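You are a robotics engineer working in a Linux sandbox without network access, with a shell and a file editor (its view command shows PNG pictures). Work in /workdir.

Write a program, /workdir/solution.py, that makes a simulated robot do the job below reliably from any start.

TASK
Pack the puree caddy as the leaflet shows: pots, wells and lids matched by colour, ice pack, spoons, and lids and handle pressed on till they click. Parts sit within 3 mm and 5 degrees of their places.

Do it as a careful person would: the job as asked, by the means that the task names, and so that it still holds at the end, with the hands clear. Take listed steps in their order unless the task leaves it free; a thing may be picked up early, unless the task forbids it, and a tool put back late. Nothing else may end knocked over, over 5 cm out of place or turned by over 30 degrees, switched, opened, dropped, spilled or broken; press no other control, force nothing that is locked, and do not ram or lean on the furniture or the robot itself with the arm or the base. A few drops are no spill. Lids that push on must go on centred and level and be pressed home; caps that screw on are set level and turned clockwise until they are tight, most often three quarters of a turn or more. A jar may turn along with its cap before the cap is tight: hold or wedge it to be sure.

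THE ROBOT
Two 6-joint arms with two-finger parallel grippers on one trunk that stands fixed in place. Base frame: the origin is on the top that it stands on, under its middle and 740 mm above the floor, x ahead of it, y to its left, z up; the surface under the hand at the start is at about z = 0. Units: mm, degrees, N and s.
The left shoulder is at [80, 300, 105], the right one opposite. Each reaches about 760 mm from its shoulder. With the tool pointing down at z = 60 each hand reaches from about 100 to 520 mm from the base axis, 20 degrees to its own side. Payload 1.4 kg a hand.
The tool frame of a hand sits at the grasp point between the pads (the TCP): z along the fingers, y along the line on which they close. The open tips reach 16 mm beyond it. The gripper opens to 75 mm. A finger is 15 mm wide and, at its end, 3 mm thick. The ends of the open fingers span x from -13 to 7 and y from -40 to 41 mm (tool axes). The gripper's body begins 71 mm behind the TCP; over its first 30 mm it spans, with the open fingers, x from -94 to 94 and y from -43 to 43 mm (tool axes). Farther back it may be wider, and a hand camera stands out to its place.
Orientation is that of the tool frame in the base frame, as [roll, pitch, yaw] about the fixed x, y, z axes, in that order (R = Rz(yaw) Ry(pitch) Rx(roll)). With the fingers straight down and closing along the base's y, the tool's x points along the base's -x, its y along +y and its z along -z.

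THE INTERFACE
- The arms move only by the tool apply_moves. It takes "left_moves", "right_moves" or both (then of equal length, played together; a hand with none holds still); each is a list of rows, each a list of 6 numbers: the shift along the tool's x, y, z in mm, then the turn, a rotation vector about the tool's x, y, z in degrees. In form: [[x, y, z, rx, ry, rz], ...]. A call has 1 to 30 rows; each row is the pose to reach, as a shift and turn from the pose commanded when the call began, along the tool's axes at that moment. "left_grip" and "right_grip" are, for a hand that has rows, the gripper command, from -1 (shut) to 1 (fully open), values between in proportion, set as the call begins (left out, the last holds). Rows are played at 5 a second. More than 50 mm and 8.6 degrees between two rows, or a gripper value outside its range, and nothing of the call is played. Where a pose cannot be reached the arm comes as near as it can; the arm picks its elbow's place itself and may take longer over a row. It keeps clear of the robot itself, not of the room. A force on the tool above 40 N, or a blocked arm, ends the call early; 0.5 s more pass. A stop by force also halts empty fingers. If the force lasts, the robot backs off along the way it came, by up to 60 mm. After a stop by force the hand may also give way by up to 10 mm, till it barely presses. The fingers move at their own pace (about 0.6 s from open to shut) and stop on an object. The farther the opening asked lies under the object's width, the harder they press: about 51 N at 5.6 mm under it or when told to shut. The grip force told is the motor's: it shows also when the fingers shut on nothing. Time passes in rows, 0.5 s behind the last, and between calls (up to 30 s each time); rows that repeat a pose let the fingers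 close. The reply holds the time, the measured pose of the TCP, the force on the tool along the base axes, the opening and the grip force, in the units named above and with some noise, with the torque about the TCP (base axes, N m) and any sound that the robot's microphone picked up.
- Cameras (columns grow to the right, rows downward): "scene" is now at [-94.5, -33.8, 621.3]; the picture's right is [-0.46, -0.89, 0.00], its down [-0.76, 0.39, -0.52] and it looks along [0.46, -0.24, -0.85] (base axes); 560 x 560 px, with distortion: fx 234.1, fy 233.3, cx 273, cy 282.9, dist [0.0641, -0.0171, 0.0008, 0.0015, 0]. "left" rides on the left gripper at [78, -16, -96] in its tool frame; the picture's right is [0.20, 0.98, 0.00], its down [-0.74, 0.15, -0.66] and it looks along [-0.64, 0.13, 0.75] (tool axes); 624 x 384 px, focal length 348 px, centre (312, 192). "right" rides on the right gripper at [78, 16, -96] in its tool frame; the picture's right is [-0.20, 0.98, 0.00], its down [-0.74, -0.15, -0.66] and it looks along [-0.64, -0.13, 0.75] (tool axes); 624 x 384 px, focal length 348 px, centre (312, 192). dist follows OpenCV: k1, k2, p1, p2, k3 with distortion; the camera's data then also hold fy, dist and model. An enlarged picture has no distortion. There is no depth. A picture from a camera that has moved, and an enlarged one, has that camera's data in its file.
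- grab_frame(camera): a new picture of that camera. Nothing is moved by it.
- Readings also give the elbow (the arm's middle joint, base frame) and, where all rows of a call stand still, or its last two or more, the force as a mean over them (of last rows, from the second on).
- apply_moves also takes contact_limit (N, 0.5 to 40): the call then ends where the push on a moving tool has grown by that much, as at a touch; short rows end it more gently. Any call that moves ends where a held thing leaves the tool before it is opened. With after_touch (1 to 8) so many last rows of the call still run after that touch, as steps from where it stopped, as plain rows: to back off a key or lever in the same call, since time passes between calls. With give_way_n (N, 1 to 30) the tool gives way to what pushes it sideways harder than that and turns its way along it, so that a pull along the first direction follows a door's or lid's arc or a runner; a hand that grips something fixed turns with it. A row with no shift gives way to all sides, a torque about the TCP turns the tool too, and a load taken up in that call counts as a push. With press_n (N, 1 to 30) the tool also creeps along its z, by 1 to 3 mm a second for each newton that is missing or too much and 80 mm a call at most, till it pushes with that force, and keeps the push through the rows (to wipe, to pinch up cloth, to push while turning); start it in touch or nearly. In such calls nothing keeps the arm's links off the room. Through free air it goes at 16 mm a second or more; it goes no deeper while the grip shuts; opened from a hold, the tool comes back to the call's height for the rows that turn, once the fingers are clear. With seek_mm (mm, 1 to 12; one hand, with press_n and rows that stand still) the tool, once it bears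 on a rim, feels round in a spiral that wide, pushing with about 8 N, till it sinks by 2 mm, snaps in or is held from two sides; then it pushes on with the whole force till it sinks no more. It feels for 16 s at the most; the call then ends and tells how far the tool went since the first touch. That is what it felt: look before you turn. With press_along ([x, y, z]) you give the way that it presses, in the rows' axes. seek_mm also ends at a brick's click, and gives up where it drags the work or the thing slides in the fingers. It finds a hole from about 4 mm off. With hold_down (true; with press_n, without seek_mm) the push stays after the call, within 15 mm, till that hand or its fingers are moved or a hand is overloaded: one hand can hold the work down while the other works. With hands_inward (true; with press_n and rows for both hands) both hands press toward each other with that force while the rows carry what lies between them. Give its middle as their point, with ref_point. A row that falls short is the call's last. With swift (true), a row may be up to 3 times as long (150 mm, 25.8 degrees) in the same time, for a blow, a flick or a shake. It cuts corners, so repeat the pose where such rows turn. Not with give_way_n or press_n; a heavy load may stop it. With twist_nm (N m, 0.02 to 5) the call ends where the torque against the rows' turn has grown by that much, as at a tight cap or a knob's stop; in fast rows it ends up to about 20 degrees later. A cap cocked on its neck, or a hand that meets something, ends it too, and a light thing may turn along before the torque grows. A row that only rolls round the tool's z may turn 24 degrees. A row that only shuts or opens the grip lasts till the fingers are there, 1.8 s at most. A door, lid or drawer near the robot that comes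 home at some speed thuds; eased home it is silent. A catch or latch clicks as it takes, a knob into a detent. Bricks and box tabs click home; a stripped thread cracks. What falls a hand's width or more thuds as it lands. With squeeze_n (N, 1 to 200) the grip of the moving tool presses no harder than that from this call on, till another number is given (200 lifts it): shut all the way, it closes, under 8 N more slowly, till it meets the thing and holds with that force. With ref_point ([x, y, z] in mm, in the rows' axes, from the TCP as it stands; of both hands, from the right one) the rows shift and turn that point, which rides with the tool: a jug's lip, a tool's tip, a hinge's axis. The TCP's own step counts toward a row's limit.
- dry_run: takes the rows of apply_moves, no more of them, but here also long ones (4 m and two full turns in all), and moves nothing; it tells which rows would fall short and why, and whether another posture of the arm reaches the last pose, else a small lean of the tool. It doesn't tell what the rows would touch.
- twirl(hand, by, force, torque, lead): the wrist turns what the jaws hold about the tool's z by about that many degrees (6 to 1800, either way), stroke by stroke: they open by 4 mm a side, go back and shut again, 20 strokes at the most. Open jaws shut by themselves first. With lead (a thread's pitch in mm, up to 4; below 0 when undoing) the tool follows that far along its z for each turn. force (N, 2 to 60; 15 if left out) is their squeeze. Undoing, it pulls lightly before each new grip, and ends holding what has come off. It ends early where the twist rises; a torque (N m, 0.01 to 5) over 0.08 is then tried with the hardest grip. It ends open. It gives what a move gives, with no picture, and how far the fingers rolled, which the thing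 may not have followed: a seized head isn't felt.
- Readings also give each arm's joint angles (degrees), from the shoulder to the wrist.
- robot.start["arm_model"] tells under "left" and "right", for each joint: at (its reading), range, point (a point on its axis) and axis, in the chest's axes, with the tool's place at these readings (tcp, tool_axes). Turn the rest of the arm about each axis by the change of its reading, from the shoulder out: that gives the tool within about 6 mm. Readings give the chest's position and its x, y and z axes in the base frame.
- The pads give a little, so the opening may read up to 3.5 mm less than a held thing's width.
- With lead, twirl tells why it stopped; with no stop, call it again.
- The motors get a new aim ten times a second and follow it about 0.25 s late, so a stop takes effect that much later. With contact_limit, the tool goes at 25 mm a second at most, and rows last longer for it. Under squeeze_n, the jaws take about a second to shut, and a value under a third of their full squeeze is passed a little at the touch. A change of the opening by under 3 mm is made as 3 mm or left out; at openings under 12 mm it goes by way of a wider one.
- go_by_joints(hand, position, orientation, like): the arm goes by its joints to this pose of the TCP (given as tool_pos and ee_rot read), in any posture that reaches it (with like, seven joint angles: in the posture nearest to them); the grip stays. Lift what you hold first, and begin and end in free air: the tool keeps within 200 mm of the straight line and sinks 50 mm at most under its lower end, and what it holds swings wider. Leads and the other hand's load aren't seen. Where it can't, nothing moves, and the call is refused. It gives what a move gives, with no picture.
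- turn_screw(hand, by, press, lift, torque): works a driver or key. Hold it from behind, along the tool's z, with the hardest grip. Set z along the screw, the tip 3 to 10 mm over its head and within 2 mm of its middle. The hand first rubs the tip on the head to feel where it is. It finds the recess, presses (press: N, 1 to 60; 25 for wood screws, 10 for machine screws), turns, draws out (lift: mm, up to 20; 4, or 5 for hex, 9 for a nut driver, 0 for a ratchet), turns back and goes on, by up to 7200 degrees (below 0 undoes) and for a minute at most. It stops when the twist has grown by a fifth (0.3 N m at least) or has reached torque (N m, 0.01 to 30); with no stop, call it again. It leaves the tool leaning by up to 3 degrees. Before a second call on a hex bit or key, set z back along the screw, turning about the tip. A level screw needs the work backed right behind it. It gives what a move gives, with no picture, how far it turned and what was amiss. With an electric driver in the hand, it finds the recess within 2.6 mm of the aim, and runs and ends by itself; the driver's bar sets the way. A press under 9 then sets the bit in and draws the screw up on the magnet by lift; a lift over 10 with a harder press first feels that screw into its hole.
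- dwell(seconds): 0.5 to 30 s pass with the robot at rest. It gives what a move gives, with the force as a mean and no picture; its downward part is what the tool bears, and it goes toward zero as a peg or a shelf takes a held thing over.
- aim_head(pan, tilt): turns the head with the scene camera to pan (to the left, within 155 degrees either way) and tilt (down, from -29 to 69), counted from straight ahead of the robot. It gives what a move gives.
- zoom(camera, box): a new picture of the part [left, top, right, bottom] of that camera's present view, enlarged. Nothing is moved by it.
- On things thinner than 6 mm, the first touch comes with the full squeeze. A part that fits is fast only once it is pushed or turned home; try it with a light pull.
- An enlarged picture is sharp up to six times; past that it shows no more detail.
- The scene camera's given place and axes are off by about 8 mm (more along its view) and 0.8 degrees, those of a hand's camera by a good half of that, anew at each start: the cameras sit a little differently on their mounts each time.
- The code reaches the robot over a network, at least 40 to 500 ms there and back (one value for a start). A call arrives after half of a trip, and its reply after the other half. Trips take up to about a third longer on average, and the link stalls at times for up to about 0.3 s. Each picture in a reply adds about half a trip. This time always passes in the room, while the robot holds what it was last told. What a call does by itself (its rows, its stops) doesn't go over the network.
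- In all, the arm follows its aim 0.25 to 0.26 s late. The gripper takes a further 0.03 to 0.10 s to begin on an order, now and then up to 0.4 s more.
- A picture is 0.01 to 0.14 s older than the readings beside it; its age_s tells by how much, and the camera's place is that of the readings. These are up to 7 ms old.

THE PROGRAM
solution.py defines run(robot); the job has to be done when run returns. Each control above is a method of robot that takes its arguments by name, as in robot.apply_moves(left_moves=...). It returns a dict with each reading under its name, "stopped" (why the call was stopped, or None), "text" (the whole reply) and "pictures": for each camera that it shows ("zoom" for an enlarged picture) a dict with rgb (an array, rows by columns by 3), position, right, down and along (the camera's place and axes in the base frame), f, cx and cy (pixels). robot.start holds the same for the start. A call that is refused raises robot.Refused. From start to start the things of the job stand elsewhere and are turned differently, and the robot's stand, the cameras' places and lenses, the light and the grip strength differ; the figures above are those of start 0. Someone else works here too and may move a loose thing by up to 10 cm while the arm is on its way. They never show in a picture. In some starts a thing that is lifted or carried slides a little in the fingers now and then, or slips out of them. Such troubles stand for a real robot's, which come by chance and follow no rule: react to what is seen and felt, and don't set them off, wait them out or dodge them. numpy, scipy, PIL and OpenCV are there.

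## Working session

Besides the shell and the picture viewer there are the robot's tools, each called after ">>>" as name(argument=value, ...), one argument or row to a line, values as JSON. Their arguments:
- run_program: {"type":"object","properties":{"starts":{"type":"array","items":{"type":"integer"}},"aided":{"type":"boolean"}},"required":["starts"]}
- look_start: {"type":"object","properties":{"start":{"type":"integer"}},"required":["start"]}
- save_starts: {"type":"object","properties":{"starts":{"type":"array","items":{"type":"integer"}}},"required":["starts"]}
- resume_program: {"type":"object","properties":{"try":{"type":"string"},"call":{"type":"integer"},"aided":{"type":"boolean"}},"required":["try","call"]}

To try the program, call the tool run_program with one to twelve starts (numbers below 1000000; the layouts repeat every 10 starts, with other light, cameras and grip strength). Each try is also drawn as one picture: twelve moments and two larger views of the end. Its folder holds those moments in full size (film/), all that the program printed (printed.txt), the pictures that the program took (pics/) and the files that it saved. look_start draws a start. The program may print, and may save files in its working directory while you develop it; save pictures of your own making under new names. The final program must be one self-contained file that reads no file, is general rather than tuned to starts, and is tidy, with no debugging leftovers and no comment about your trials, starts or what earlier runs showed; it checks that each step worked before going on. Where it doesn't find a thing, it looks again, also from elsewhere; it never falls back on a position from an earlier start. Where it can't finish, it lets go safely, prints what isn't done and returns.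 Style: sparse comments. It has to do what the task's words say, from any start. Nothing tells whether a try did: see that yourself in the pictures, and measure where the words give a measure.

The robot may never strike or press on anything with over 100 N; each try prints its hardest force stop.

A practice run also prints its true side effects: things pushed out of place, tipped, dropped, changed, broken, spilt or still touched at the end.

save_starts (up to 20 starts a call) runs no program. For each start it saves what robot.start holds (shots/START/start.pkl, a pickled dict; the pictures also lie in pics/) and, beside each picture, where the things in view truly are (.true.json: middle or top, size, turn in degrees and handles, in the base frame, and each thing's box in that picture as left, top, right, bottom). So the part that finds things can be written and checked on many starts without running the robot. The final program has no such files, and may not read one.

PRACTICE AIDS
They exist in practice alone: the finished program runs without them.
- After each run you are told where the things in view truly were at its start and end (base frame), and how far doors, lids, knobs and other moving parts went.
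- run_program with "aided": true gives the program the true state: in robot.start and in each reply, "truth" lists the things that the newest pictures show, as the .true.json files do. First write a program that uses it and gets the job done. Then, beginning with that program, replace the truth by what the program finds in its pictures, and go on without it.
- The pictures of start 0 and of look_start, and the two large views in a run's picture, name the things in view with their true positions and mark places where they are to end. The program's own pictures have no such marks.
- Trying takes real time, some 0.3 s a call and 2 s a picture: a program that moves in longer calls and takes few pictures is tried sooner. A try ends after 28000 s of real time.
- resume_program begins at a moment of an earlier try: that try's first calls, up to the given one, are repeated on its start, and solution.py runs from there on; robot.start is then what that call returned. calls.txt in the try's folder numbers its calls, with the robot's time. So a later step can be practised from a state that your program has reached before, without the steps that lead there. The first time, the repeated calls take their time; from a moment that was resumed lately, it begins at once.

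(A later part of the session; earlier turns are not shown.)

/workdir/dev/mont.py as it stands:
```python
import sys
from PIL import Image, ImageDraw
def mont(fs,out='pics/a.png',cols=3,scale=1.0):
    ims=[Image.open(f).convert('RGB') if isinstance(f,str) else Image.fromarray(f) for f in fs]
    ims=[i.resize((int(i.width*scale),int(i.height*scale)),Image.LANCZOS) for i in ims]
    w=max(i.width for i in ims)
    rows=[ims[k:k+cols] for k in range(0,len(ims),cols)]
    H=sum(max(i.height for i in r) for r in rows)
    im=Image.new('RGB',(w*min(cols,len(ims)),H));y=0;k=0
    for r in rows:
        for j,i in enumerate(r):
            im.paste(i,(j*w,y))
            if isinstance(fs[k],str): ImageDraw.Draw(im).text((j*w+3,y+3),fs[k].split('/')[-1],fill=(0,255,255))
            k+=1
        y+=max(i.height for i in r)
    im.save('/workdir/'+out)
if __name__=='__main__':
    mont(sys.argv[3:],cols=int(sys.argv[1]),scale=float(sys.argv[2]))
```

```bash
cd /workdir && cat src/c_vision.py src/d_caddy.py src/e_parts.py
```

```text
# ---------------------------------------------------------------- pictures

class View:
    """A picture and the pose of its camera."""

    def __init__(self, picture, fix=np.eye(4), mount=np.eye(4)):
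        self.rgb = picture["rgb"].astype(np.float32)
        axes = np.array([picture["right"], picture["down"], picture["along"]]).T
        self.given = pose(picture["position"], Rotation.from_matrix(axes).as_matrix())
        self.T = fix @ self.given @ mount
        self.f, self.centre = picture["f"], np.array([picture["cx"], picture["cy"]])
        self.size = np.array(self.rgb.shape[1::-1])
        self.white, self.screens, self.trust = np.ones(3), [], 1.0

    def scale(self, points):
        """Pixels to the millimetre."""
        return self.f / np.maximum((points - self.T[:3, 3]) @ self.T[:3, 2], 20)

    def project(self, points, T=None):
        T = self.T if T is None else T
        c = (np.asarray(points) - T[:3, 3]) @ T[:3, :3]
        return self.f * c[..., :2] / np.maximum(c[..., 2:], 1.0) + self.centre

    def on_plane(self, pixel, z):
        ray = self.T[:3, :3] @ np.r_[(pixel - self.centre) / self.f, 1]
        return self.T[:3, 3] + ray * (z - self.T[2, 3]) / min(ray[2], -1e-3)

    def sample(self, pixels):
        """Colours at a grid of pixels; NaN outside the picture."""
        uv = (pixels - 0.5).astype(np.float32)
        return cv2.remap(self.rgb, uv[..., 0], uv[..., 1], cv2.INTER_LINEAR, borderValue=(np.nan,) * 3)

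    def shows(self, points, screens=()):
        """Which of the points lie in the picture and are not hidden."""
        pixels = self.project(points)
        shown = ((pixels > 4) & (pixels < self.size - 4)).all(1) & ((points - self.T[:3, 3]) @ self.T[:3, 2] > 20)
        for solid, T in [*screens, *self.screens]:
            back = inv(T)
            shown[shown] = ~solid.hides(apply(back, points[shown]), apply(back, self.T[:3, 3]), 1.0)
        return shown

    def colours(self, points, T=None):
        return self.sample(self.project(points, T))



# Hue, its spread and the saturation range, as seen against the caddy's deck.
TINTS = {"orange": (29, 8, 0.8, 2), "yellow": (45, 7, 0.62, 2), "green": (88, 24, 0.35, 2), "purple": (280, 40, 0.25, 2),
         "carrot": (29, 8, 0.78, 2), "banana": (44, 7, 0.5, 2), "pea": (74, 13, 0.55, 2), "plum": (326, 25, 0.5, 2),
         "blue": (208, 35, 0.2, 2), "red": (8, 13, 0.7, 2), "grey": (0, 1e3, -1, 0.3)}


def likeness(colours, tint):
    """How much white-balanced colours look like a tint, from 0 to 1."""
    hue, spread, low, high = TINTS[tint]
    hsv = cv2.cvtColor(np.nan_to_num(colours).astype(np.float32), cv2.COLOR_RGB2HSV)
    within = np.clip(np.minimum(hsv[..., 1] - low, high - hsv[..., 1]) / 0.3 + 0.5, 0, 1)
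    return np.exp(-(wrap(hsv[..., 0] - hue) / spread) ** 2) * within * np.clip(hsv[..., 2] / 0.06 - 0.5, 0, 1)


class Look:
    """How a thing shows: convex pieces, each with a tint, as their "union", their "overlap" or "each" alone."""

    def __init__(self, pieces, mode="union"):
        self.pieces, self.mode = pieces, mode
        self.middle = np.vstack([vertices for vertices, _ in pieces]).mean(0)

    def outline(self, view, T, spacing=2.0):
        """Per piece: points of the part on the outline, the outward normals in the picture, the tint."""
        rims = []
        for vertices, _ in self.pieces:
            uv = view.project(apply(T, vertices))
            order = cv2.convexHull(uv.astype(np.float32), returnPoints=False)[:, 0]
            side = np.roll(uv[order], -1, 0) - uv[order]
            length = norm(side, axis=1) + 1e-9
            rims.append((vertices[order], uv[order], length, side[:, ::-1] * [1, -1] / length[:, None]))
        for k, (corners, uv, length, normals) in enumerate(rims):
            ends = np.r_[0, np.cumsum(length)]
            scale = view.scale(apply(T, corners.mean(0)))
            s = np.linspace(0, ends[-1], int(np.clip(ends[-1] / scale / spacing, 8, 200)), endpoint=False)
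            i = np.searchsorted(ends, s, "right") - 1
            t = ((s - ends[i]) / length[i])[:, None]
            points = corners[i] * (1 - t) + corners[(i + 1) % len(corners)] * t
            pixels = view.project(apply(T, points))
            keep = np.ones(len(s), bool)
            for _, other, _, outward in rims[:k] + rims[k + 1:]:
                outside = (pixels @ outward.T - (other * outward).sum(1)).max(1) / scale
                keep &= {"union": outside > 0.5, "overlap": outside < 0, "each": True}[self.mode]
            if self.pieces[k][1] and keep.any():
                yield points[keep], normals[i][keep], self.pieces[k][1]


def edge_points(view, look, T, reach, screens):
    """Visible points of the outline, their normals and the pixels where an edge of the right colour shows."""
    found = [np.zeros((0, 8))]
    for points, normals, tint in look.outline(view, T):
        world = apply(T, points)
        pixels = view.project(world)
        keep = view.shows(world, screens)
        if not keep.any():
            continue
        points, normals, pixels = points[keep], normals[keep], pixels[keep]
        step = max(view.scale(world.mean(0)) * 0.2, 0.5)
        half = int(reach * view.scale(world.mean(0)) / step) + 7
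        line = pixels[:, None] + normals[:, None] * (np.arange(-half, half + 1) * step)[:, None]
        along = (normals[:, ::-1] * [1, -1])[:, None] * step
        c = np.mean([view.sample(line + k * along) for k in (-3, -1.5, 0, 1.5, 3)], axis=0) / view.white
        alike = likeness(gaussian_filter1d(c, 1.2, axis=1), tint)
        slope = np.nan_to_num(norm(gaussian_filter1d(c, 1.3, axis=1, order=1), axis=2))[:, 4:-4]
        drop = np.clip(alike[:, :-8] - alike[:, 8:], 0, 1) + (0.3 * alike[:, :-8] if tint == "grey" else 0)
        score = drop * np.sqrt(slope)
        score[:, 1:-1] *= (slope[:, 1:-1] >= slope[:, :-2]) & (slope[:, 1:-1] > slope[:, 2:])
        rows, j = np.arange(len(c)), score[:, 1:-1].argmax(1) + 1
        a, b, d = (slope[rows, j + k] for k in (-1, 0, 1))
        offset = (j + 4 - half + 0.5 * (a - d) / np.minimum(a - 2 * b + d, -1e-9)) * step
        offset[(score[rows, j] < 0.015) | (drop[rows, j] < 0.12)] = np.nan
        found.append(np.c_[points, normals, pixels + normals * offset[:, None], view.scale(world[keep])])
    found = np.vstack(found)
    return found[:, :3], found[:, 3:5], found[:, 5:7], found[:, 7]


def fit_outline(views, look, T, spread, frame=None, reach=5.0, screens=()):
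    """Moves a part onto its outline in the views, by nudges of the given spread in a frame's axes.

    Returns its pose, the share of the visible outline that was found there, and how long that is.
    """
    frame = pose(T[:3, 3]) if frame is None else frame
    free = np.flatnonzero(spread)
    basis = np.eye(6)[free] * np.array(spread, float)[free, None]
    local, x = inv(frame) @ T, np.zeros(len(free))

    def placed(x):
        return frame @ pose((x @ basis)[:3], rot((x @ basis)[3:])) @ local

    def misses(x):
        P = placed(x)
        return np.concatenate([((v.project(apply(P, points)) - pixels) * normals).sum(1) / scale
                               for v, (points, normals, pixels, scale) in zip(views, edges)])

    for r in (reach, reach * 0.7, max(reach * 0.4, 1.5), 1.5):
        edges = [edge_points(v, look, placed(x), r, screens) for v in views]
        trust = np.concatenate([np.full(len(e[0]), v.trust) for v, e in zip(views, edges)])
        for soft in (r / 2, r / 3, r / 5, r / 5):
            miss = misses(x)
            J = np.nan_to_num(np.array([misses(x + 1e-3 * e) - miss for e in np.eye(len(x))]).T * 1e3)
            w = np.nan_to_num(trust / (1 + (miss / soft) ** 2) ** 2) / max(soft, 0.5) ** 2
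            x = x - np.linalg.solve(J.T * w @ J + np.eye(len(x)), J.T * w @ np.nan_to_num(miss) + x)
    good = abs(misses(x)) < np.where(trust < 1, 1.2, 0.7)
    return placed(x), good.sum() / max(len(good), 1), 2.0 * good.sum()


def match_outline(view, look, guesses, reach, screens=(), count=3):
    """Coarse poses, best first: the guesses slid by up to reach to where the part's colour ends at its outline."""
    smooth = cv2.GaussianBlur(view.rgb, (0, 0), 1.5) / view.white
    maps = {tint: likeness(smooth, tint) for _, tint in look.pieces if tint}
    cell = np.array([[x, y, 0] for x in np.arange(-24, 25, 4.0) for y in np.arange(-24, 25, 4.0)])
    tiles = 52 * np.arange(-np.ceil(reach / 52 - 0.5), np.ceil(reach / 52 - 0.5) + 1)
    found = []
    for guess, x, y in itertools.product(guesses, tiles, tiles):
        T = pose([x, y, 0]) @ guess
        if np.hypot(x, y) > reach + 36 or not view.shows(apply(T, look.middle) + cell[::12]).any():
            continue
        total, count_all, count_shown = 0, 0, 0
        for points, normals, tint in look.outline(view, T, 6.0):
            points = apply(T, points)
            shown = view.shows(points, screens)
            count_all, count_shown = count_all + len(shown), count_shown + shown.sum()
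            if shown.any():
                out = 3 * normals[shown] @ view.T[:3, :2].T
                uv = view.project(cell[:, None] + np.r_[points[shown] - out, points[shown] + out]).astype(np.float32)
                inner, outer = np.split(cv2.remap(maps[tint], uv[..., 0], uv[..., 1], cv2.INTER_LINEAR), 2, axis=1)
                total = total + (inner - outer).clip(0, 0.6).sum(1)
        if count_shown:
            found.append((total.max() / (count_all + count_shown), pose(cell[total.argmax()]) @ T))
    best = []
    for score, T in sorted(found, key=lambda item: -item[0]):
        if score > 0.02 and len(best) < count and all(norm(gap(T, other)) > 8 for other in best):
            best.append(T)
    return best


def label_turn(views, T, screens):
    """How far a pot has to be turned from T for its label to be where it shows, or None."""
    angles = np.radians(np.arange(360.0) - 90)
    out = np.c_[np.cos(angles), np.sin(angles), 0 * angles]
    heights = np.r_[np.arange(20, 24.6, 0.5), np.arange(27, 38.6, 0.5)]
    scores = np.zeros(360)
    for view in views:
        c = view.colours(apply(T, 25 * out[:, None] + UP * heights[:, None])) / view.white
        blue = np.log(cv2.blur(c[..., 2], (3, 1)) + 0.04)
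        paler = np.percentile(blue[:, 10:], 85, axis=1) - np.percentile(blue[:, :10], 70, axis=1)
        eye = apply(inv(T), view.T[:3, 3])[:2]
        facing = out[:, :2] @ eye > 25 + 0.3 * norm(eye)
        shown = facing & view.shows(apply(T, 25 * out + UP * 22), screens) & view.shows(apply(T, 25 * out + UP * 38), screens)
        shown &= np.isfinite(paler)
        if shown.sum() > 40:
            level = max(np.percentile(paler[shown], 85), 0.25)
            votes = np.where(shown, np.clip(paler / level - 0.35, -0.3, 0.3), 0)
            scores += np.convolve(np.r_[votes[-49:], votes, votes[:49]], np.ones(99), "valid")
    best = np.flatnonzero(scores > scores.max() - 0.7)
    spread = wrap(best - scores.argmax())
    return wrap(scores.argmax() + spread.mean()) if scores.max() > 6 and np.ptp(spread) < 12 else None

# ---------------------------------------------------------------- the caddy

DECK = 30.0
WELLS = np.array([[-42, 50, 0], [42, 50, 0], [-42, -50, 0], [42, -50, 0]], float)
RING = 29.5
HUES = {"orange": (1, -0.3, -0.7), "green": (-0.3, 1, -0.7), "purple": (0.3, -1, 0.7), "yellow": (0.6, 0.4, -1)}
BARE = np.array([[[x, y, 0] for x in (-104, -92, -80, 0, 80) for y in (-72, -60, -32, -22, 22, 32, 60, 72)]], float)
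# Where the hand looks at the caddy from to calibrate: shift from its middle, height, yaw and lean.
TOUR = [(-80, -130, 130, 50, 0), (-60, -80, 80, 45, -8), (-10, -110, 100, 90, 18), (10, -60, 110, 90, 0),
        (45, -30, 85, 95, -10), (0, -30, 100, 60, 15), (-50, -20, 70, 25, 0), (-80, 0, 145, 0, 0),
        (-60, 0, 70, 0, -12), (-70, 0, 90, 0, 22), (-30, 40, 85, -40, 0), (45, 40, 90, -85, -10),
        (0, 50, 100, -90, 22), (40, 140, 125, -65, 0), (10, 90, 135, -70, 20), (-40, 110, 120, -45, 15)]


def match_caddy(view, near, reach, turn):
    """Coarse pose of the caddy's deck within reach and turn of a guess."""
    step = 2.0

    def grid(half):
        x, y = np.meshgrid(np.arange(-half[0], half[0] + 1, step), np.arange(-half[1], half[1] + 1, step))
        return np.dstack([x, y, 0 * x])

    g = grid((128, 94))
    template = (abs(g[..., 0]) < 118) & (abs(g[..., 1]) < 85) & ~((abs(g[..., 0]) < 56) & (abs(g[..., 1]) < 11))
    for well in WELLS:
        template &= norm(g - well, axis=2) > RING
    template = cv2.GaussianBlur(template.astype(np.float32), (0, 0), 1)
    area = grid((128 + reach, 94 + reach))
    best = (-1, near)
    for angle in np.arange(-turn, turn + 1, 2.0):
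        T = nudge(near, np.r_[0, 0, 0, 0, 0, angle])
        c = view.colours(apply(T, area))
        seen = ~np.isnan(c[..., 0])
        if seen.sum() < 2000:
            continue
        pale = np.minimum(c[..., 0], c[..., 2]) - 0.3 * abs(c[..., 0] - c[..., 1])
        pale = np.where(seen, pale, pale[seen].mean()).astype(np.float32)
        _, score, _, (i, j) = cv2.minMaxLoc(cv2.matchTemplate(pale, template, cv2.TM_CCOEFF_NORMED))
        if score > best[0]:
            best = (score, T @ pose([i * step - reach, j * step - reach, 0]))
    return best[1]


def deck_colour(view, caddy):
    c = view.colours(apply(caddy, BARE))[0]
    c = c[~np.isnan(c[:, 0])]
    if len(c) < 6:
        raise Trouble("the caddy is out of view")
    return np.median(c[c[:, 2] >= np.percentile(c[:, 2], 60)], axis=0)


def ring_colours(view, caddy):
    """The colour of each well's ring."""
    scores = []
    for well in WELLS:
        c = view.colours(apply(caddy, well + np.array([circle(r) for r in np.arange(24, 35, 0.5)]))) / view.white
        chroma = np.nan_to_num(c - c.mean(2, keepdims=True))
        tint = np.median(chroma[norm(chroma, axis=2).argmax(0), np.arange(48)], axis=0)
        scores.append({name: tint @ hue / norm(hue) / (norm(tint) + 1e-6) for name, hue in HUES.items()})
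    return max(itertools.permutations(HUES), key=lambda names: sum(s[n] for s, n in zip(scores, names)))


def caddy_look(colours):
    corners = [turned((12, -DECK), (12, 0)) + [x, y, 0] for x in (-106, 106) for y in (-73, 73)]
    return Look([(np.vstack(corners), "grey")] + [(circle(31) + well, c) for well, c in zip(WELLS, colours)], "each")


# ---------------------------------------------------------------- the parts

class Part:
    """A loose part. Its frame stands at the middle of its foot, and the fingers close along its y."""

    round = False           # may be held from any side
    clicks = False
    squeeze = 200
    may_tip = 20            # while it is carried
    twists = ((0, 0),)      # turns it may have in its seat, each with a cost

    def __init__(self, name, look, bodies, seat):
        self.name, self.look, self.seat = name, look, pose(seat)
        self.bodies = [Solid(vertices) for vertices in bodies]
        self.pose = None
        self.packed = False

    def solids(self, T=None):
        return [(body, self.pose if T is None else T) for body in self.bodies]

    def grasp(self, T, yaw, lean):
        """The hand's pose that holds the part when it stands at T."""
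        hand = hand_pose(apply(T, UP * self.grip), yaw, lean) @ pose([3, 0, -self.bite])
        return raised(hand, max(0, T[2, 3] + 1.5 - apply(hand, [[6, 0, 16], [-12, 0, 16]])[:, 2].min()))


# grip: height of the hold; bite: how far beyond the TCP that lies; depth: how far the part goes into its seat;
# foot, sunk: the height it stands at on its board, and how deep in a holder.

class Pot(Part):
    width, grip, bite, depth, foot, sunk = 50, 41, 5, 24, 14, 0
    round, squeeze, may_tip = True, 25, 0
    twists = [(turn, abs(turn)) for turn in range(-160, 181, 20)]

    def __init__(self, tint, well):
        puree = Look([(circle(23.8, 43.9), tint), (circle(23, 50), tint)], "overlap")
        super().__init__(f"{tint} pot", puree, [turned((25, 0), (25, 50), count=24)], well - UP * self.depth)


class Lid(Part):
    width, grip, bite, depth, foot, sunk = 56, 7, 10.5, 7, 9, 0
    round, clicks, squeeze = True, True, 40
    twists = [(turn, 0) for turn in range(0, 360, 20)]

    def __init__(self, tint, pot):
        look = Look([(turned((28, 0), (28, 10.4), (27.1, 12)), tint)])
        super().__init__(f"{tint} lid", look, [turned((28, 0), (28, 12), count=24)], apply(pot.seat, UP * 43))
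        self.pot = pot


class IcePack(Part):
    width, grip, bite, depth, foot, sunk = 19, 50, 3, 24, 4, 10
    twists = ((0, 0), (180, 100))

    def __init__(self):
        look = Look([(block((-55, 55), (-9.3, 9.3), (0, 61.5), 4.5), "blue")])
        super().__init__("ice pack", look, [block((-55, 55), (-9.5, 9.5), (0, 62))], -UP * self.depth)


class Spoon(Part):
    width, grip, bite, depth, foot, sunk = 7, 103, 3, 24, 11, 22
    twists = ((0, 0), (180, 100))

    def __init__(self, name, y):
        ball = turned(*[(np.cos(a), np.sin(a)) for a in np.radians(np.arange(-75, 76, 30))], count=12)
        bowl = ball * [11, 3.5, 15] + UP * 104
        shaft = [turned((5.5, 0), (5.5, 30), count=24), turned((5.5, 28), (6.5, 38), (6.5, 72), (4, 90), count=24)]
        look = Look([(piece, "red") for piece in shaft] + [(bowl, None)])
        super().__init__(name, look, shaft + [bowl], (100, y, -self.depth))


class Handle(Part):
    width, grip, bite, depth, foot, sunk = 18, 106, -12, 20, 13, 20
    clicks = True
    twists = ((0, 0), (180, 0))

    def __init__(self):
        bend = [(60 + 22 * np.cos(a), 84 + 22 * np.sin(a)) for a in np.radians([0, 30, 60, 90])]
        line = [(82, 22)] + bend + [(44, 106)]
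        half = [rod(a, b, 6) for a, b in zip(line, line[1:])] + [rod((82, 20), (82, 23), 9.3), rod((82, 0), (82, 21), 5)]
        pieces = half + [piece * [-1, 1, 1] for piece in half] + [block((-45, 45), (-9, 9), (98, 114), 2.5)]
        super().__init__("handle", Look([(piece, "grey") for piece in pieces]), pieces, -UP * self.depth)


PUREES = {"orange": "carrot", "green": "pea", "purple": "plum", "yellow": "banana"}
CADDY = Solid(block((-118, 118), (-85, 85), (-DECK, 0)))
RACK = Solid(block((-102, 102), (-62, 20), (-13, 20)))
TABLE = Solid(block((-200, 900), (-1000, 600), (-60, 0)))
# Kept clear of: the leaflet's stand, the bin beside the work and the arm's own foot.
FURNITURE = [(Solid(vertices), np.eye(4)) for vertices in (
    np.vstack([block((480, 800), (-530, -50), (0, 1)), block((590, 800), (-530, -50), (0, 280))]),
    block((150, 450), (-900, -625), (0, 100)), block((10, 110), (-350, -250), (0, 150)))]


def level(z):
    """Everything below a height."""
    return [(TABLE, pose(UP * z))]
```

```bash
cd /workdir && cat src/f_sight.py src/g_plan.py src/h_job.py
```

```text
# ---------------------------------------------------------------- what stands where

class Sight:
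    """The cameras, and where they have shown the caddy and the parts to be."""

    def __init__(self, robot, arm):
        self.robot, self.arm, self.kin = robot, arm, arm.kin
        self.scene = robot.start["pictures"]["scene"]
        self.lens = View(robot.start["pictures"]["right"], inv(arm.read))
        self.scene_fix = np.eye(4)
        self.scene_white = self.hand_white = np.ones(3)
        self.caddy = self.rack = self.carried = self.held = None
        self.parts = []

    def hand_view(self, part=None):
        """The hand camera's picture, enlarged round a part if one is given."""
        if part is None:
            picture = self.robot.grab_frame(camera="right")["pictures"]["right"]
        else:
            points = apply(part.pose, np.vstack([vertices for vertices, _ in part.look.pieces]))
            uv, size = self.lens.project(points, self.arm.pose @ self.lens.T @ self.kin.mount()), self.lens.size
            low, high = np.clip([uv.min(0) - 30, uv.max(0) + 30], 0, size)
            half = size / 2 * np.clip(((high - low) / size).max(), 0.35, 1)
            middle = np.clip((low + high) / 2, half, size - half)
            box = [int(v) for v in np.r_[middle - half, middle + half]]
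            picture = self.robot.zoom(camera="right", box=box)["pictures"]["zoom"]
        view = View(picture, self.kin.error(self.arm.q), self.kin.mount())
        view.white, view.screens = self.hand_white, hand_solids(self.arm.pose, self.arm.width)[:5]
        return view

    def scene_view(self, centre, radius):
        """An enlarged picture of what lies within radius of a point."""
        wide = View(self.scene, self.scene_fix)
        half = np.clip(wide.f * radius / norm(centre - wide.T[:3, 3]), 47, 270)
        middle = np.clip(wide.project(centre), half, wide.size - half)
        box = [int(v) for v in np.r_[middle - half, middle + half]]
        view = View(self.robot.zoom(camera="scene", box=box)["pictures"]["zoom"], self.scene_fix)
        view.white, view.screens, view.trust = self.scene_white, self.arm.solids(), 0.3
        return view

    def solids(self, *apart):
        """The caddy, the rack and the parts whose places are known, but for these."""
        solids = [(CADDY, self.caddy)] + ([] if self.rack is None else [(RACK, self.rack)])
        for part in self.parts:
            if part.pose is not None and part not in apart:
                solids += part.solids()
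        return solids

    def calibrate(self):
        """Finds the caddy, and by it the errors of the arm and of both cameras."""
        ahead = upright([290, -240, DECK], -90)
        caddy = match_caddy(self.scene_view(ahead[:3, 3], 400), ahead, 220, 40)
        scene = self.scene_view(caddy[:3, 3], 170)
        caddy = match_caddy(scene, caddy, 16, 4)
        scene.white = self.scene_white = deck_colour(scene, caddy)
        self.colours = ring_colours(scene, caddy)
        self.look = caddy_look(self.colours)
        in_scene, share, _ = fit_outline([scene], self.look, caddy, [10, 10, 15, 2, 2, 3])
        if share < 0.6:
            raise Trouble("the caddy was not found")
        self.overview = [self.scene_view(apply(caddy, [x, 40, 10]), 220) for x in (-260, 250)]
        records, whites = [], []
        middle = caddy[:3, 3] * [1, 1, 0]
        for x, y, z, yaw, lean in TOUR:
            T = hand_pose(middle + [x, y, z], yaw, lean)
            if self.kin.margin(T) < 0:
                continue
            self.arm.move(T)
            view = self.hand_view()
            seen = match_caddy(view, caddy, 30, 6)
            view.white = deck_colour(view, seen)
            for reach in (6, 3):
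                seen, share, length = fit_outline([view], self.look, seen, [10, 10, 10, 4, 4, 4], reach=reach)
            if share > 0.6 and length > 300:
                records.append((self.arm.q, view.given, inv(view.T) @ seen))
                whites.append(view.white)
                if len(records) in (1, 3, 6, 9):
                    caddy, _ = self.kin.fit(records, caddy)
        self.caddy, misses = self.kin.fit(records, caddy)
        self.hand_white = np.median(whites, axis=0)
        self.scene_fix = self.caddy @ inv(in_scene)
        for view in self.overview:
            view.T = self.scene_fix @ view.given
        self.misses = misses

    def track_caddy(self, views):
        """Measures the caddy again; what is packed goes with it."""
        screens = self.solids()[1:]
        fit = fit_outline(views, self.look, self.caddy, [2, 2, 0, 0, 0, 1], screens=screens)
        if fit[1] < 0.6:
            view = self.scene_view(self.caddy[:3, 3], 280)
            guess = match_caddy(view, self.caddy, 130, 40)
            fit = fit_outline([view], self.look, guess, [6, 6, 0, 0, 0, 3])
            if fit[1] < 0.4:
                raise Trouble("the caddy was not found")
        for part in self.parts:
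            if part.packed:
                part.pose = fit[0] @ inv(self.caddy) @ part.pose
        self.caddy = fit[0]

    def find(self, part, views, near, reach=0, turns=(0,)):
        """Looks for a standing part within reach of a guess, and keeps its pose if it is there."""
        screens = self.solids(part) + level(near[2, 3] + part.sunk)
        guesses = [near]
        if reach:
            guesses = [nudge(near, np.r_[0, 0, 0, 0, 0, turn]) for turn in turns]
            guesses = [T for view in views for T in match_outline(view, part.look, guesses, reach, screens, 4)]
        spread = [6, 6, 0.7, 0, 0, 0 if part.round or isinstance(part, Spoon) else 4]
        fits = [fit_outline(views, part.look, T, spread, screens=screens) for T in guesses]
        alike = [other.pose for other in self.parts if other is not part and other.pose is not None and type(other) is type(part)]
        fits = [(share ** 2 * length, T) for T, share, length in fits if share > 0.6 and length > 50
                and all(norm(gap(T, other)[:3]) > 20 for other in alike)]
        if fits:
            part.pose = max(fits, key=lambda fit: fit[0])[1]
            turn = label_turn(views, part.pose, screens) if isinstance(part, Pot) else None
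            if turn is not None:
                part.pose = part.pose @ upright([0, 0, 0], turn)
        return bool(fits)

    def find_in(self, part, view, centre, reach):
        """Looks for a part anywhere round a point."""
        near = upright([centre[0], centre[1], part.foot], yaw_of(self.caddy if self.rack is None else self.rack))
        turns = np.arange(-24, 25, 4.0) if isinstance(part, (IcePack, Handle)) else (0,)
        return self.find(part, [view], near, reach, turns)

    def survey(self):
        """Lists the parts in the leaflet's order and looks for them on both boards."""
        pots = [Pot(PUREES[colour], well) for colour, well in zip(self.colours, WELLS)]
        lids = [Lid(colour, pot) for colour, pot in zip(self.colours, pots)]
        handle = Handle()
        self.parts = pots + lids + [IcePack(), Spoon("far spoon", 52), Spoon("near spoon", -52), handle]
        for part in self.parts[::-1]:
            for view in self.overview[::1 if isinstance(part, (Pot, IcePack)) else -1]:
                if self.find_in(part, view, view.on_plane(view.size / 2, 40), 170):
                    break
            if part is handle:
                self.rack = handle.pose

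    def check_round(self, part):
        """Looks again at a part and its loose neighbours; tells whether all stand as they did."""
        views = [self.hand_view(), self.scene_view(part.pose[:3, 3], 200)]
        same = True
        for other in self.parts:
            before = other.pose
            if other.packed or before is None or norm(before[:3, 3] - part.pose[:3, 3]) > 250:
                continue
            screens = self.solids(other) + level(before[2, 3] + other.sunk)
            shown = sum(len(edge_points(view, other.look, before, 1, screens)[0]) for view in views)
            if shown > 45 or other is part:
                turns = np.arange(-24, 25, 4.0) if isinstance(other, (IcePack, Handle)) else (0,)
                if not (self.find(other, views, before) or self.find(other, views, before, 120, turns)):
                    other.pose = None
                same &= other.pose is not None and norm(gap(before, other.pose)) < 6
            if part.pose is None:
                break
        return same

    def measure_held(self, views):
        """Measures how the carried part sits in the fingers."""
        part, hand = self.carried, self.arm.pose
        spread = [3, 1.2, 3, 1, 4, 0 if part.round else 1]
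        screens = self.solids(part)

        def fit(x, z, pitch):
            return fit_outline(views, part.look, hand @ pose([x, 0, z], rot([0, pitch, 0])) @ self.held, spread, hand, 4, screens)

        T, share, length = fit(0, 0, 0)
        if share < 0.8 or norm(gap(T, hand @ self.held)) > 2.5:
            fits = [fit(*guess) for guess in itertools.product((0, -6, 6), (0, 6, 12, -6), (0, -7, 7, -14, 14, -22, 22))]
            T, share, length = max(fits, key=lambda fit: fit[1] * fit[2])
        if share < 0.55 or length < 50:
            raise Trouble(f"the {part.name} does not show in the fingers")
        self.held, part.pose = inv(hand) @ T, T


# ---------------------------------------------------------------- grasps and routes

class Planner:
    def __init__(self, arm, sight):
        self.arm, self.kin, self.sight = arm, arm.kin, sight

    def moving(self, T, width):
        solids = hand_solids(T, width)
        return solids if self.sight.carried is None else solids + self.sight.carried.solids(T @ self.sight.held)

    def strain(self, T, width, around):
        """How awkward a hand pose is: near a joint's limit or near other things."""
        room = clearance(hand_solids(T, width), around, 12)
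        margin = self.kin.margin(T) if room > 2.5 else 0
        return np.inf if margin < 1 else ((12 - room) / 3) ** 2 + (max(0, 9 - margin) / 3) ** 2

    def choose_grasp(self, part):
        """The easiest hold on the part that serves both where it stands and in its seat."""
        around = self.sight.solids(part) + FURNITURE
        seat = self.sight.caddy @ part.seat
        known = {}

        def cost(T, yaw, lean, lift):
            key = T is seat, round(wrap(yaw)), lean
            if key not in known:
                hand = part.grasp(T, yaw, lean)
                towards = np.degrees(np.arctan2(*(T[:3, 3] - self.kin.base)[1::-1]))
                known[key] = (wrap(yaw - towards) / 70) ** 2 + self.strain(hand, part.width + 14, around)
                if known[key] < np.inf:
                    known[key] += self.strain(raised(hand, lift), part.width, around)
            return known[key]

        best = (np.inf, None, None)
        for lean in range(0, 41, 5):
            for turn in range(0, 360, 10 if part.round else 180):
                for twist, extra in part.twists:
                    total = (lean / 16) ** 2 + extra
                    if total < best[0]:
                        total += cost(part.pose, yaw_of(part.pose) + turn, lean, part.sunk + 20)
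                    if total < best[0]:
                        total += cost(seat, yaw_of(seat) + turn + twist, lean, part.depth + 12)
                    if total < best[0]:
                        best = (total, (yaw_of(part.pose) + turn, lean), twist)
        if best[1] is None:
            raise Trouble(f"there is no room to take the {part.name}")
        return best[1:]

    def eased(self, T):
        """T with the fingers tipped outward just enough to be within reach; an open pot stays level."""
        axis = np.cross(T[:3, 3] - self.kin.base, UP)
        for angle in range(0, 31 if self.sight.carried is None else self.sight.carried.may_tip + 1, 5):
            tipped = nudge(T, np.r_[0, 0, 0, angle * axis / norm(axis)])
            if self.kin.margin(tipped) > 2:
                break
        return tipped

    def travel(self, target, speed=150):
        """Goes to a hand pose by the shortest of some routes that keeps clear of everything."""
        arm = self.arm
        around = self.sight.solids(self.sight.carried) + FURNITURE + level(14 if self.sight.carried else 0)
        start = arm.pose

        def room(T):
            return clearance(self.moving(T, arm.width), around, 18)

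        def via(T, height, radius):
            out = (T[:3, 3] - self.kin.base) * [1, 1, 0]
            return pose(UP * max(0, height - T[2, 3]) - out * max(0, 1 - radius / norm(out))) @ T

        def poses(route):
            knots = [hand_angles(T) for T in route]
            return [from_hand_angles(x) for a, b in zip(knots, knots[1:])
                    for x in np.linspace(a, b, 2 + int(norm(b - a) / 15))[1:]]

        routes = [[start, via(start, height, radius), via(target, height, radius), target]
                  for height in (0, 90, 110, 130, 150, 170, 190, 215, 240) for radius in (600, 400, 360, 320, 270)]
        routes = {round(sum(norm(gap(a, b)[:3]) for a, b in zip(r, r[1:])), 3): r for r in routes}
        ends = [(T[:3, 3], room(T)) for T in (start, target)]
        best = (np.inf, None)
        for _, route in sorted(routes.items()):
            route[1:3] = map(self.eased, route[1:3])
            short, way = 0, poses(route)
            for T in way:
                wanted = min([18] + [free - 1 + 0.3 * norm(T[:3, 3] - p) for p, free in ends])
                free = room(T)
                short = max(short, wanted - free if free > 0.5 else np.inf)
                if short >= best[0]:
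                    break
            else:
                if all(self.kin.margin(T) > -1 for T in way[::2] + route[1:3]):
                    best = (short, route)
                    if short < 1:
                        break
        if best[0] > 12:
            raise Trouble("there is no free way for the hand")
        return arm.move(*best[1][1:], speed=speed)


# ---------------------------------------------------------------- the job

BACK = pose([10, 0, -55])


class Job:
    def __init__(self, robot):
        self.robot = robot
        self.arm = Arm(robot)
        self.sight = Sight(robot, self.arm)
        self.plan = Planner(self.arm, self.sight)
        self.home = self.arm.pose

    def check(self, stop=None):
        """Raises if the carried part is gone or the last move was stopped."""
        arm, part = self.arm, self.sight.carried
        if stop:
            arm.play([arm.command] * 4)
        if part is not None and arm.width < part.width - 4.5:
            self.sight.carried = part.pose = None
            raise Trouble(f"the {part.name} slipped out of the fingers")
        if part is not None:
            part.pose = arm.pose @ self.sight.held
        if stop:
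            raise Trouble(stop)

    def search(self, part):
        """Looks for a part with the head camera, then with the hand's from place to place."""
        sight = self.sight
        places = [apply(sight.caddy, [x, 20, 0]) for x in (-260, 0, 250)]
        for station in (None, self.home):
            if station is not None:
                self.check(self.plan.travel(station))
            for place in places:
                if sight.find_in(part, sight.scene_view(place, 220), place, 200):
                    return
        raise Trouble(f"the {part.name} was not found")

    def pick(self, part):
        """Takes a part and lifts it; returns the turn it is to have in its seat."""
        arm, sight, plan = self.arm, self.sight, self.plan
        arm.grip(min(75, part.width + 30), squeeze_n=200)
        for _ in range(6):
            if part.pose is None:
                self.search(part)
            side, twist = plan.choose_grasp(part)
            self.check(plan.travel(plan.eased(part.grasp(part.pose, *side) @ BACK)))
            if sight.check_round(part):
                break
        else:
            raise Trouble(f"the {part.name} was not where it had shown")

        def grasp():
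            return part.grasp(part.pose, side[0] if part.round else side[0] + wrap(yaw_of(part.pose) - side[0], 180), side[1])

        before = grasp() @ pose([0, 0, -24])
        self.check(arm.move(before, width=part.width + 14))
        arm.settle(before, tolerance=1.5)
        trail = arm.command @ inv(arm.pose)
        self.check(arm.play([trail @ grasp() @ pose([0, 0, -z]) for z in (19, 14, 9, 4, 2, 2)], contact_limit=18))
        arm.settle(grasp(), tolerance=1)
        planned = part.pose
        if not sight.find(part, [sight.hand_view(part)], planned) or norm(gap(planned, part.pose)[:3]) > 5:
            raise Trouble(f"the {part.name} is not between the fingers")
        arm.settle(grasp(), tolerance=0.8)
        arm.grip(0, squeeze_n=part.squeeze)
        if abs(arm.width - part.width + 1) > 3.5:
            raise Trouble(f"the fingers did not close on the {part.name}")
        taken = arm.pose
        sight.carried, sight.held = part, inv(taken) @ part.pose
        for _ in range(part.sunk // 6 + 1 if part.sunk else 0):
            self.check(arm.steer(taken, sight.held[:3, 3], 6))
        self.check(arm.play([raised(arm.command, z) for z in (4, 10, 16, 16)]))
        sight.measure_held([sight.hand_view(part), sight.scene_view(apply(part.pose, part.look.middle), 120)])
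        return twist

    def seat(self, part, twist):
        T = self.sight.caddy @ part.seat @ upright([0, 0, 0], twist)
        if isinstance(part, Lid):
            T[:2, 3] = apply(part.pot.pose, UP * 50)[:2]
        return T

    def line_up(self, part, twist):
        """Brings the carried part to just above its seat; returns the hand's pose with it seated."""
        arm, sight = self.arm, self.sight
        for _ in range(5):
            above = raised(self.seat(part, twist), part.depth + 12) @ inv(sight.held)
            self.check(self.plan.travel(above))
            arm.settle(above, sight.held[:3, 3], 1.5)
            self.check()
            views = [sight.hand_view(), sight.scene_view(apply(sight.caddy, UP * 20), 170)]
            sight.track_caddy(views)
            sight.measure_held(views)
            seated = self.seat(part, twist) @ inv(sight.held)
            if norm(gap(above, raised(seated, part.depth + 12))) < 5:
                arm.settle(raised(seated, part.depth + 4), sight.held[:3, 3])
                self.check()
                return seated
        raise Trouble(f"the {part.name} would not line up")

    def lower(self, part, seated):
        """Lowers the part till it bears; tells whether that is in its seat."""
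        arm = self.arm
        foot = self.sight.held[:3, 3]
        self.check(arm.steer(seated, foot, -2.5))
        self.free = arm.force[2]
        for _ in range(25):
            height, push = arm.pose[2, 3] - seated[2, 3], arm.force[2] - self.free
            if push > (4 if height < 3 else 13) or height < -5:
                break
            if push < 4:
                self.check(arm.steer(seated, foot, -np.clip(height - 1, 2, 4)))
            else:
                self.check(arm.play([raised(arm.command, -1.5)] * 2))
        return abs(height) < 3.5

    def press(self, snaps):
        """Pushes down ever harder till a snap is heard."""
        arm = self.arm
        for _ in range(22):
            if arm.snaps > snaps or arm.force[2] > 37 or arm.play([raised(arm.command, -1.2)] * 2):
                break
        return arm.snaps > snaps

    def put(self, part, twist):
        arm, sight = self.arm, self.sight
        for _ in range(4):
            seated = self.line_up(part, twist)
            snaps = arm.snaps
            home = self.lower(part, seated) and (not part.clicks or self.press(snaps))
            arm.play([raised(arm.command, max(0, arm.force[2] - self.free - 2) / 2.8)] * 2)
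            if home:
                break
            while arm.pose[2, 3] < seated[2, 3] + part.depth + 6:
                self.check(arm.steer(seated, sight.held[:3, 3], 6))
        else:
            raise Trouble(f"the {part.name} would not go home")
        self.let_go(part)
        self.inspect(part, self.seat(part, twist))

    def let_go(self, part):
        arm = self.arm
        part.pose, self.sight.carried = arm.pose @ self.sight.held, None
        arm.grip(part.width + 12, squeeze_n=200)
        self.back_off()

    def back_off(self):
        start = self.arm.pose
        self.arm.move(start @ pose([0, 0, -28]), self.plan.eased(start @ BACK), speed=80)

    def inspect(self, part, seat):
        sight = self.sight
        part.pose = seat
        views = [sight.hand_view(part), sight.scene_view(apply(sight.caddy, UP * 20), 170)]
        T, share, length = fit_outline(views, part.look, seat, [3, 3, 3, 2, 2, 0 if part.round else 2], screens=sight.solids(part))
        self.last = (gap(seat, T), share, length)
        middle = pose(UP * part.look.middle[2])
        miss = gap(seat @ middle, T @ middle)
        if share < 0.55 or norm(miss[:3]) > 3.5 or norm(miss[3:]) > 4.5:
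            raise Trouble(f"the {part.name} does not sit in its place")
        if isinstance(part, Pot):
            part.pose = pose(miss[:3] * [1, 1, 0]) @ seat
        part.packed = True

    def pack(self, part):
        twist = 0
        for _ in range(4):
            try:
                if self.sight.carried is None:
                    twist = self.pick(part)
                self.put(part, twist)
                return
            except Trouble as trouble:
                print(trouble)
                if self.sight.carried is None:
                    self.arm.grip(min(75, part.width + 14), squeeze_n=200)
                    self.back_off()
        raise Trouble(f"the {part.name} could not be packed")

    def work(self):
        self.sight.calibrate()
        self.sight.survey()
        for part in self.sight.parts:
            self.pack(part)
        self.plan.travel(self.home)
```

```bash
cd /workdir && cat dev/build.sh dev/hooks.py dev/main.py dev/lib.py; cat runs/011_start0/notes.txt | cut -c1-200 | head -80
```

```text
#!/bin/bash
cd /workdir; cat src/[a-y]_*.py dev/hooks.py "$@" > solution.py; python3 -m py_compile solution.py

import pickle as _pk, traceback as _tb, sys as _sys, builtins as _bi
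_OUT=[]; _VIEWS=[]; _J=[None]
def _f(x): return np.array2string(x,precision=1,suppress_small=True,max_line_width=200,separator=',').replace(' ','') if isinstance(x,np.ndarray) else ('%.2f'%x if isinstance(x,float) else str(x))
def note(*a): _OUT.append(('%4d '%_J[0].arm.reply['time_s'] if _J[0] else '')+' '.join(map(_f,a)))
def print(*a): note('!!',*a); _bi.print(*a)
def dump():
    open('notes.txt','w').write('\n'.join(_OUT)+'\n'); _pk.dump(_VIEWS,open('views.pkl','wb'))
def _wrap(cls,name,after):
    f=getattr(cls,name)
    def g(self,*a,**k):
        r=f(self,*a,**k); after(self,r,*a,**k); return r
    setattr(cls,name,g)
def _keep(s,v,*a,**k):
    j=_J[0]; fr=_sys._getframe(2); tag=fr.f_code.co_name
    _VIEWS.append(dict(png=cv2.imencode('.jpg',v.rgb.astype(np.uint8),[1,97,7,0x111111])[1],T=v.T,given=v.given,f=v.f,centre=v.centre,tag=tag,white=v.white,hand=s.arm.pose,width=s.arm.width,q=s.arm.q,
        caddy=s.caddy,rack=s.rack,poses={p.name:p.pose for p in s.parts},carried=s.carried and s.carried.name,held=s.held,t=s.arm.reply['time_s'],part=getattr(j,'_part','')))
_wrap(Sight,'hand_view',_keep); _wrap(Sight,'scene_view',_keep)
def _played(s,r,*a,**k):
    if r: note('!! STOP',r[:110],s.pose[:3,3],s.force,s.width)
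    h=[l for l in s.reply['text'].split('\n') if l.startswith('heard')]
    if h: note('  ',h[0],'F',s.force)
_wrap(Arm,'play',_played)
_wrap(Sight,'calibrate',lambda s,r:note('cal',s.caddy[:3,3],yaw_of(s.caddy),len(s.misses),s.misses.std(0)*10))
_wrap(Sight,'survey',lambda s,r:note('survey',*[p.name[:6]+p.name[-1]+_f(None if p.pose is None else np.r_[p.pose[:2,3],yaw_of(p.pose)].round().astype(int)) for p in s.parts]))
_wrap(Planner,'choose_grasp',lambda s,r,p:note('== %s'%p.name,p.pose[:3,3],yaw_of(p.pose),'yaw %d lean %d twist %d'%(wrap(r[0][0]),r[0][1],r[1])))
def _delta(name,get,label):
    f=getattr(Sight,name)
    def g(s,*a,**k):
        b=get(s); r=f(s,*a,**k); d=label(b,get(s)); note(('!!' if norm(d)>3 else '  ')+name,d); return r
    setattr(Sight,name,g)
_delta('measure_held',lambda s:s.held,lambda a,b:gap(np.eye(4),b@inv(a))); _delta('track_caddy',lambda s:s.caddy,lambda a,b:gap(a,b)[[0,1,5]])
_cr=Sight.check_round
def _check_round(s,part):
    b={p:p.pose for p in s.parts}; r=_cr(s,part)
    for p in s.parts:
        if b[p] is not None and (p.pose is None or norm(gap(b[p],p.pose))>5): note('!! moved',p.name,None if p.pose is None else gap(b[p],p.pose)[[0,1,2,5]])
    return r
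Sight.check_round=_check_round
_wrap(Job,'lower',lambda s,r,p,seated:note('  lower' if r else '!! lower',r,gap(seated@s.sight.held,s.arm.pose@s.sight.held),s.arm.force))
_wrap(Job,'press',lambda s,r,*a: r or note('!! press failed',s.arm.force))
_in=Job.inspect
def _inspect(s,*a):
    try: _in(s,*a)
    finally: note('  inspect',*s.last)
Job.inspect=_inspect
_pack=Job.pack
def _pk2(s,p): s._part=p.name; return _pack(s,p)
Job.pack=_pk2
_init=Job.__init__
def _init2(s,r): _init(s,r); _J[0]=s
Job.__init__=_init2
def run(robot):
    try: Job(robot).work()
    except Exception: note('!!',_tb.format_exc())
    dump()
import sys,glob,pickle,json
sys.path.insert(0,'/workdir/dev')
from mont import mont
exec(''.join(open(f).read() for f in sorted(glob.glob('/workdir/src/[a-y]_*.py'))))
np.set_printoptions(precision=2,suppress=True,linewidth=170)
def load(run):
    out=[]
    for d in pickle.load(open(f'/workdir/runs/{run}/views.pkl','rb')):
        v=View.__new__(View); v.__dict__.update(d); v.rgb=cv2.imdecode(d['png'],1).astype(np.float32); v.size=np.array(v.rgb.shape[1::-1]); v.trust=0.3 if v.size[0]==560 else 1.0; v.screens=hand_solids(v.hand,v.width)[:5] if hasattr(v,'hand') and v.size[0]!=560 else []; out.append(v)
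    return out
def u8(v,gain=1): return np.clip(v.rgb*gain,0,255).astype(np.uint8)
def draw(im,uv,col=(0,255,255),s=1):
    for p in np.asarray(uv).reshape(-1,2):
        if np.isfinite(p).all() and abs(p).max()<5000: cv2.circle(im,tuple(((p*s-.5)*16).astype(int).tolist()),14,col,-1,cv2.LINE_AA,4)
    return im

def true_pose(v,n):
    t=v.tr[n]; return v.W@upright(t['centre'][:2]+[t['foot_top_z'][0]],t['yaw'])
def overlay(v,look,T,screens=(),reach=1.5,gain=1.5,im=None):
    im=u8(v,gain) if im is None else im
    p,n,px,sc=edge_points(v,look,T,reach,list(screens))
    draw(im,v.project(apply(T,p)),(0,255,255)); draw(im,px,(255,0,255)); return im
def start_of(s): return pickle.load(open(f'/workdir/shots/{s}/start.pkl','rb'))
class FakeRobot:
    def __init__(s,start=0): s.start=start_of(start%10)
def make_parts(cols=('orange','green','purple','yellow')):
    pots=[Pot(PUREES[c],w) for c,w in zip(cols,WELLS)]
    return pots+[Lid(c,p) for c,p in zip(cols,pots)]+[IcePack(),Spoon('far spoon',52),Spoon('near spoon',-52),Handle()]
def job_at(v,start=0):
    """A Job whose state is that when view v was taken."""
    j=Job(FakeRobot(start)); s=j.sight; s.parts=make_parts(); s.caddy=v.caddy; s.rack=v.rack; s.colours=('orange','green','purple','yellow'); s.look=caddy_look(s.colours)
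    for p in s.parts:
        p.pose=v.poses.get(p.name)
        if p.name==v.carried: s.carried=p; s.held=v.held
    j.arm.q=v.q; j.arm.read=inv(j.arm.kin.error(v.q))@v.hand; j.arm.width=v.width
    if v.size[0]==560: v.screens=j.arm.solids()
    j.P={p.name:p for p in s.parts}
    return j
def index(vs): print(' '.join(f"{i}:{v.tag[:6]}{'S' if v.size[0]==560 else ''}@{int(v.t)}" for i,v in enumerate(vs)))
  47 cal [279.1,-243.1,30.] -91.55 15 [2.7,3.1,2.3,0.9,0.7,1.3]
  47 survey carrott[314,67,-112] pea pot[234,-34,-92] plum pt[319,-29,-90] bananat[229,62,-51] oranged[339,73,-90] green d[320,-433,-90] purpled[235,-433,-90] yellowd[320,-529,-90] ice pak[416,24,-87]
  60 == carrot pot [313.8,66.8,13.9] -112.16 yaw 27 lean 5 twist 0
  66 !! moved plum pot [-1.1,0.6,-1.1,21.]
  66 == carrot pot [312.1,67.6,13.1] -111.66 yaw 28 lean 5 twist 0
  98   measure_held [-0.2,-0.6,0.2,-0.2,-0.4,0.]
 108   track_caddy [-0.3,0.8,0.5]
 108   measure_held [1.5,0.1,-1.3,0.2,1.1,0.]
 134   lower True [0.1,-0.3,0.4,-0.2,-0.,0.] [1.4,0.9,8.]
 139   inspect [2.3,0.3,-0.8,0.4,-0.3,-0.] 1.00 204.00
 143 == pea pot [234.4,-33.7,13.8] -91.66 yaw 18 lean 0 twist 0
 147 !! moved plum pot [1.4,-0.2,-0.1,30.5]
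 147 !! moved orange lid None
 147 == pea pot [233.9,-33.9,13.3] -92.16 yaw 17 lean 0 twist 0
 165   measure_held [-1.2,0.1,-0.1,0.1,-0.3,0.]
 170   track_caddy [0.3,-0.5,-0.4]
 170   measure_held [0.,0.,-0.4,-0.2,0.2,0.]
 194   lower True [0.2,-0.3,-1.,-0.,-0.2,-0.] [3.9,0.8,8.7]
 199   inspect [-0.,-0.2,-1.1,0.4,-0.3,0.] 0.98 224.00
 202 == plum pot [319.7,-28.3,12.8] -38.66 yaw 61 lean 0 twist 0
 207 !! moved plum pot [-0.3,-0.8,-0.,-32.5]
 207 == plum pot [319.4,-29.1,12.7] -71.16 yaw 48 lean 0 twist 0
 229   measure_held [0.7,-0.5,-0.3,0.1,-0.1,-0.]
 235   track_caddy [0.,0.1,-0.]
 235   measure_held [-0.9,0.2,0.3,-0.2,-0.1,0.]
 253   lower True [-0.9,-0.4,-0.8,0.1,-0.,-0.2] [2.5,1.2,5.9]
 259   inspect [-0.6,-0.8,-0.9,0.3,-0.3,0.] 1.00 224.00
 263 == banana pot [229.3,62.2,13.7] -52.16 yaw 57 lean 0 twist 0
 285   measure_held [-0.6,-2.4,-0.2,-0.1,-0.5,0.]
 295   track_caddy [0.,-0.,0.]
 295   measure_held [-0.2,0.8,0.1,-0.,0.,0.]
 312   lower True [-0.3,0.3,-1.1,-0.,0.,0.3] [0.9,-0.7,6.6]
 318   inspect [-0.8,-0.1,-0.9,0.2,-0.3,-0.] 0.96 212.00
 326 !! the orange lid was not found
 339 !! the orange lid was not found
 352 !! the orange lid was not found
 365 !! the orange lid was not found
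 371 !! Traceback (most recent call last):
  File "solution.py", line 1218, in run
    try: Job(robot).work()
         ~~~~~~~~~~~~~~~^^
  File "solution.py", line 1162, in work
    self.pack(part)
    ~~~~~~~~~^^^^^^
  File "solution.py", line 1212, in _pk2
    def _pk2(s,p): s._part=p.name; return _pack(s,p)
                                          ~~~~~^^^^^
  File "solution.py", line 1156, in pack
    raise Trouble(f"the {part.name} could not be packed")
<run_path>.Trouble: the orange lid could not be packed
```

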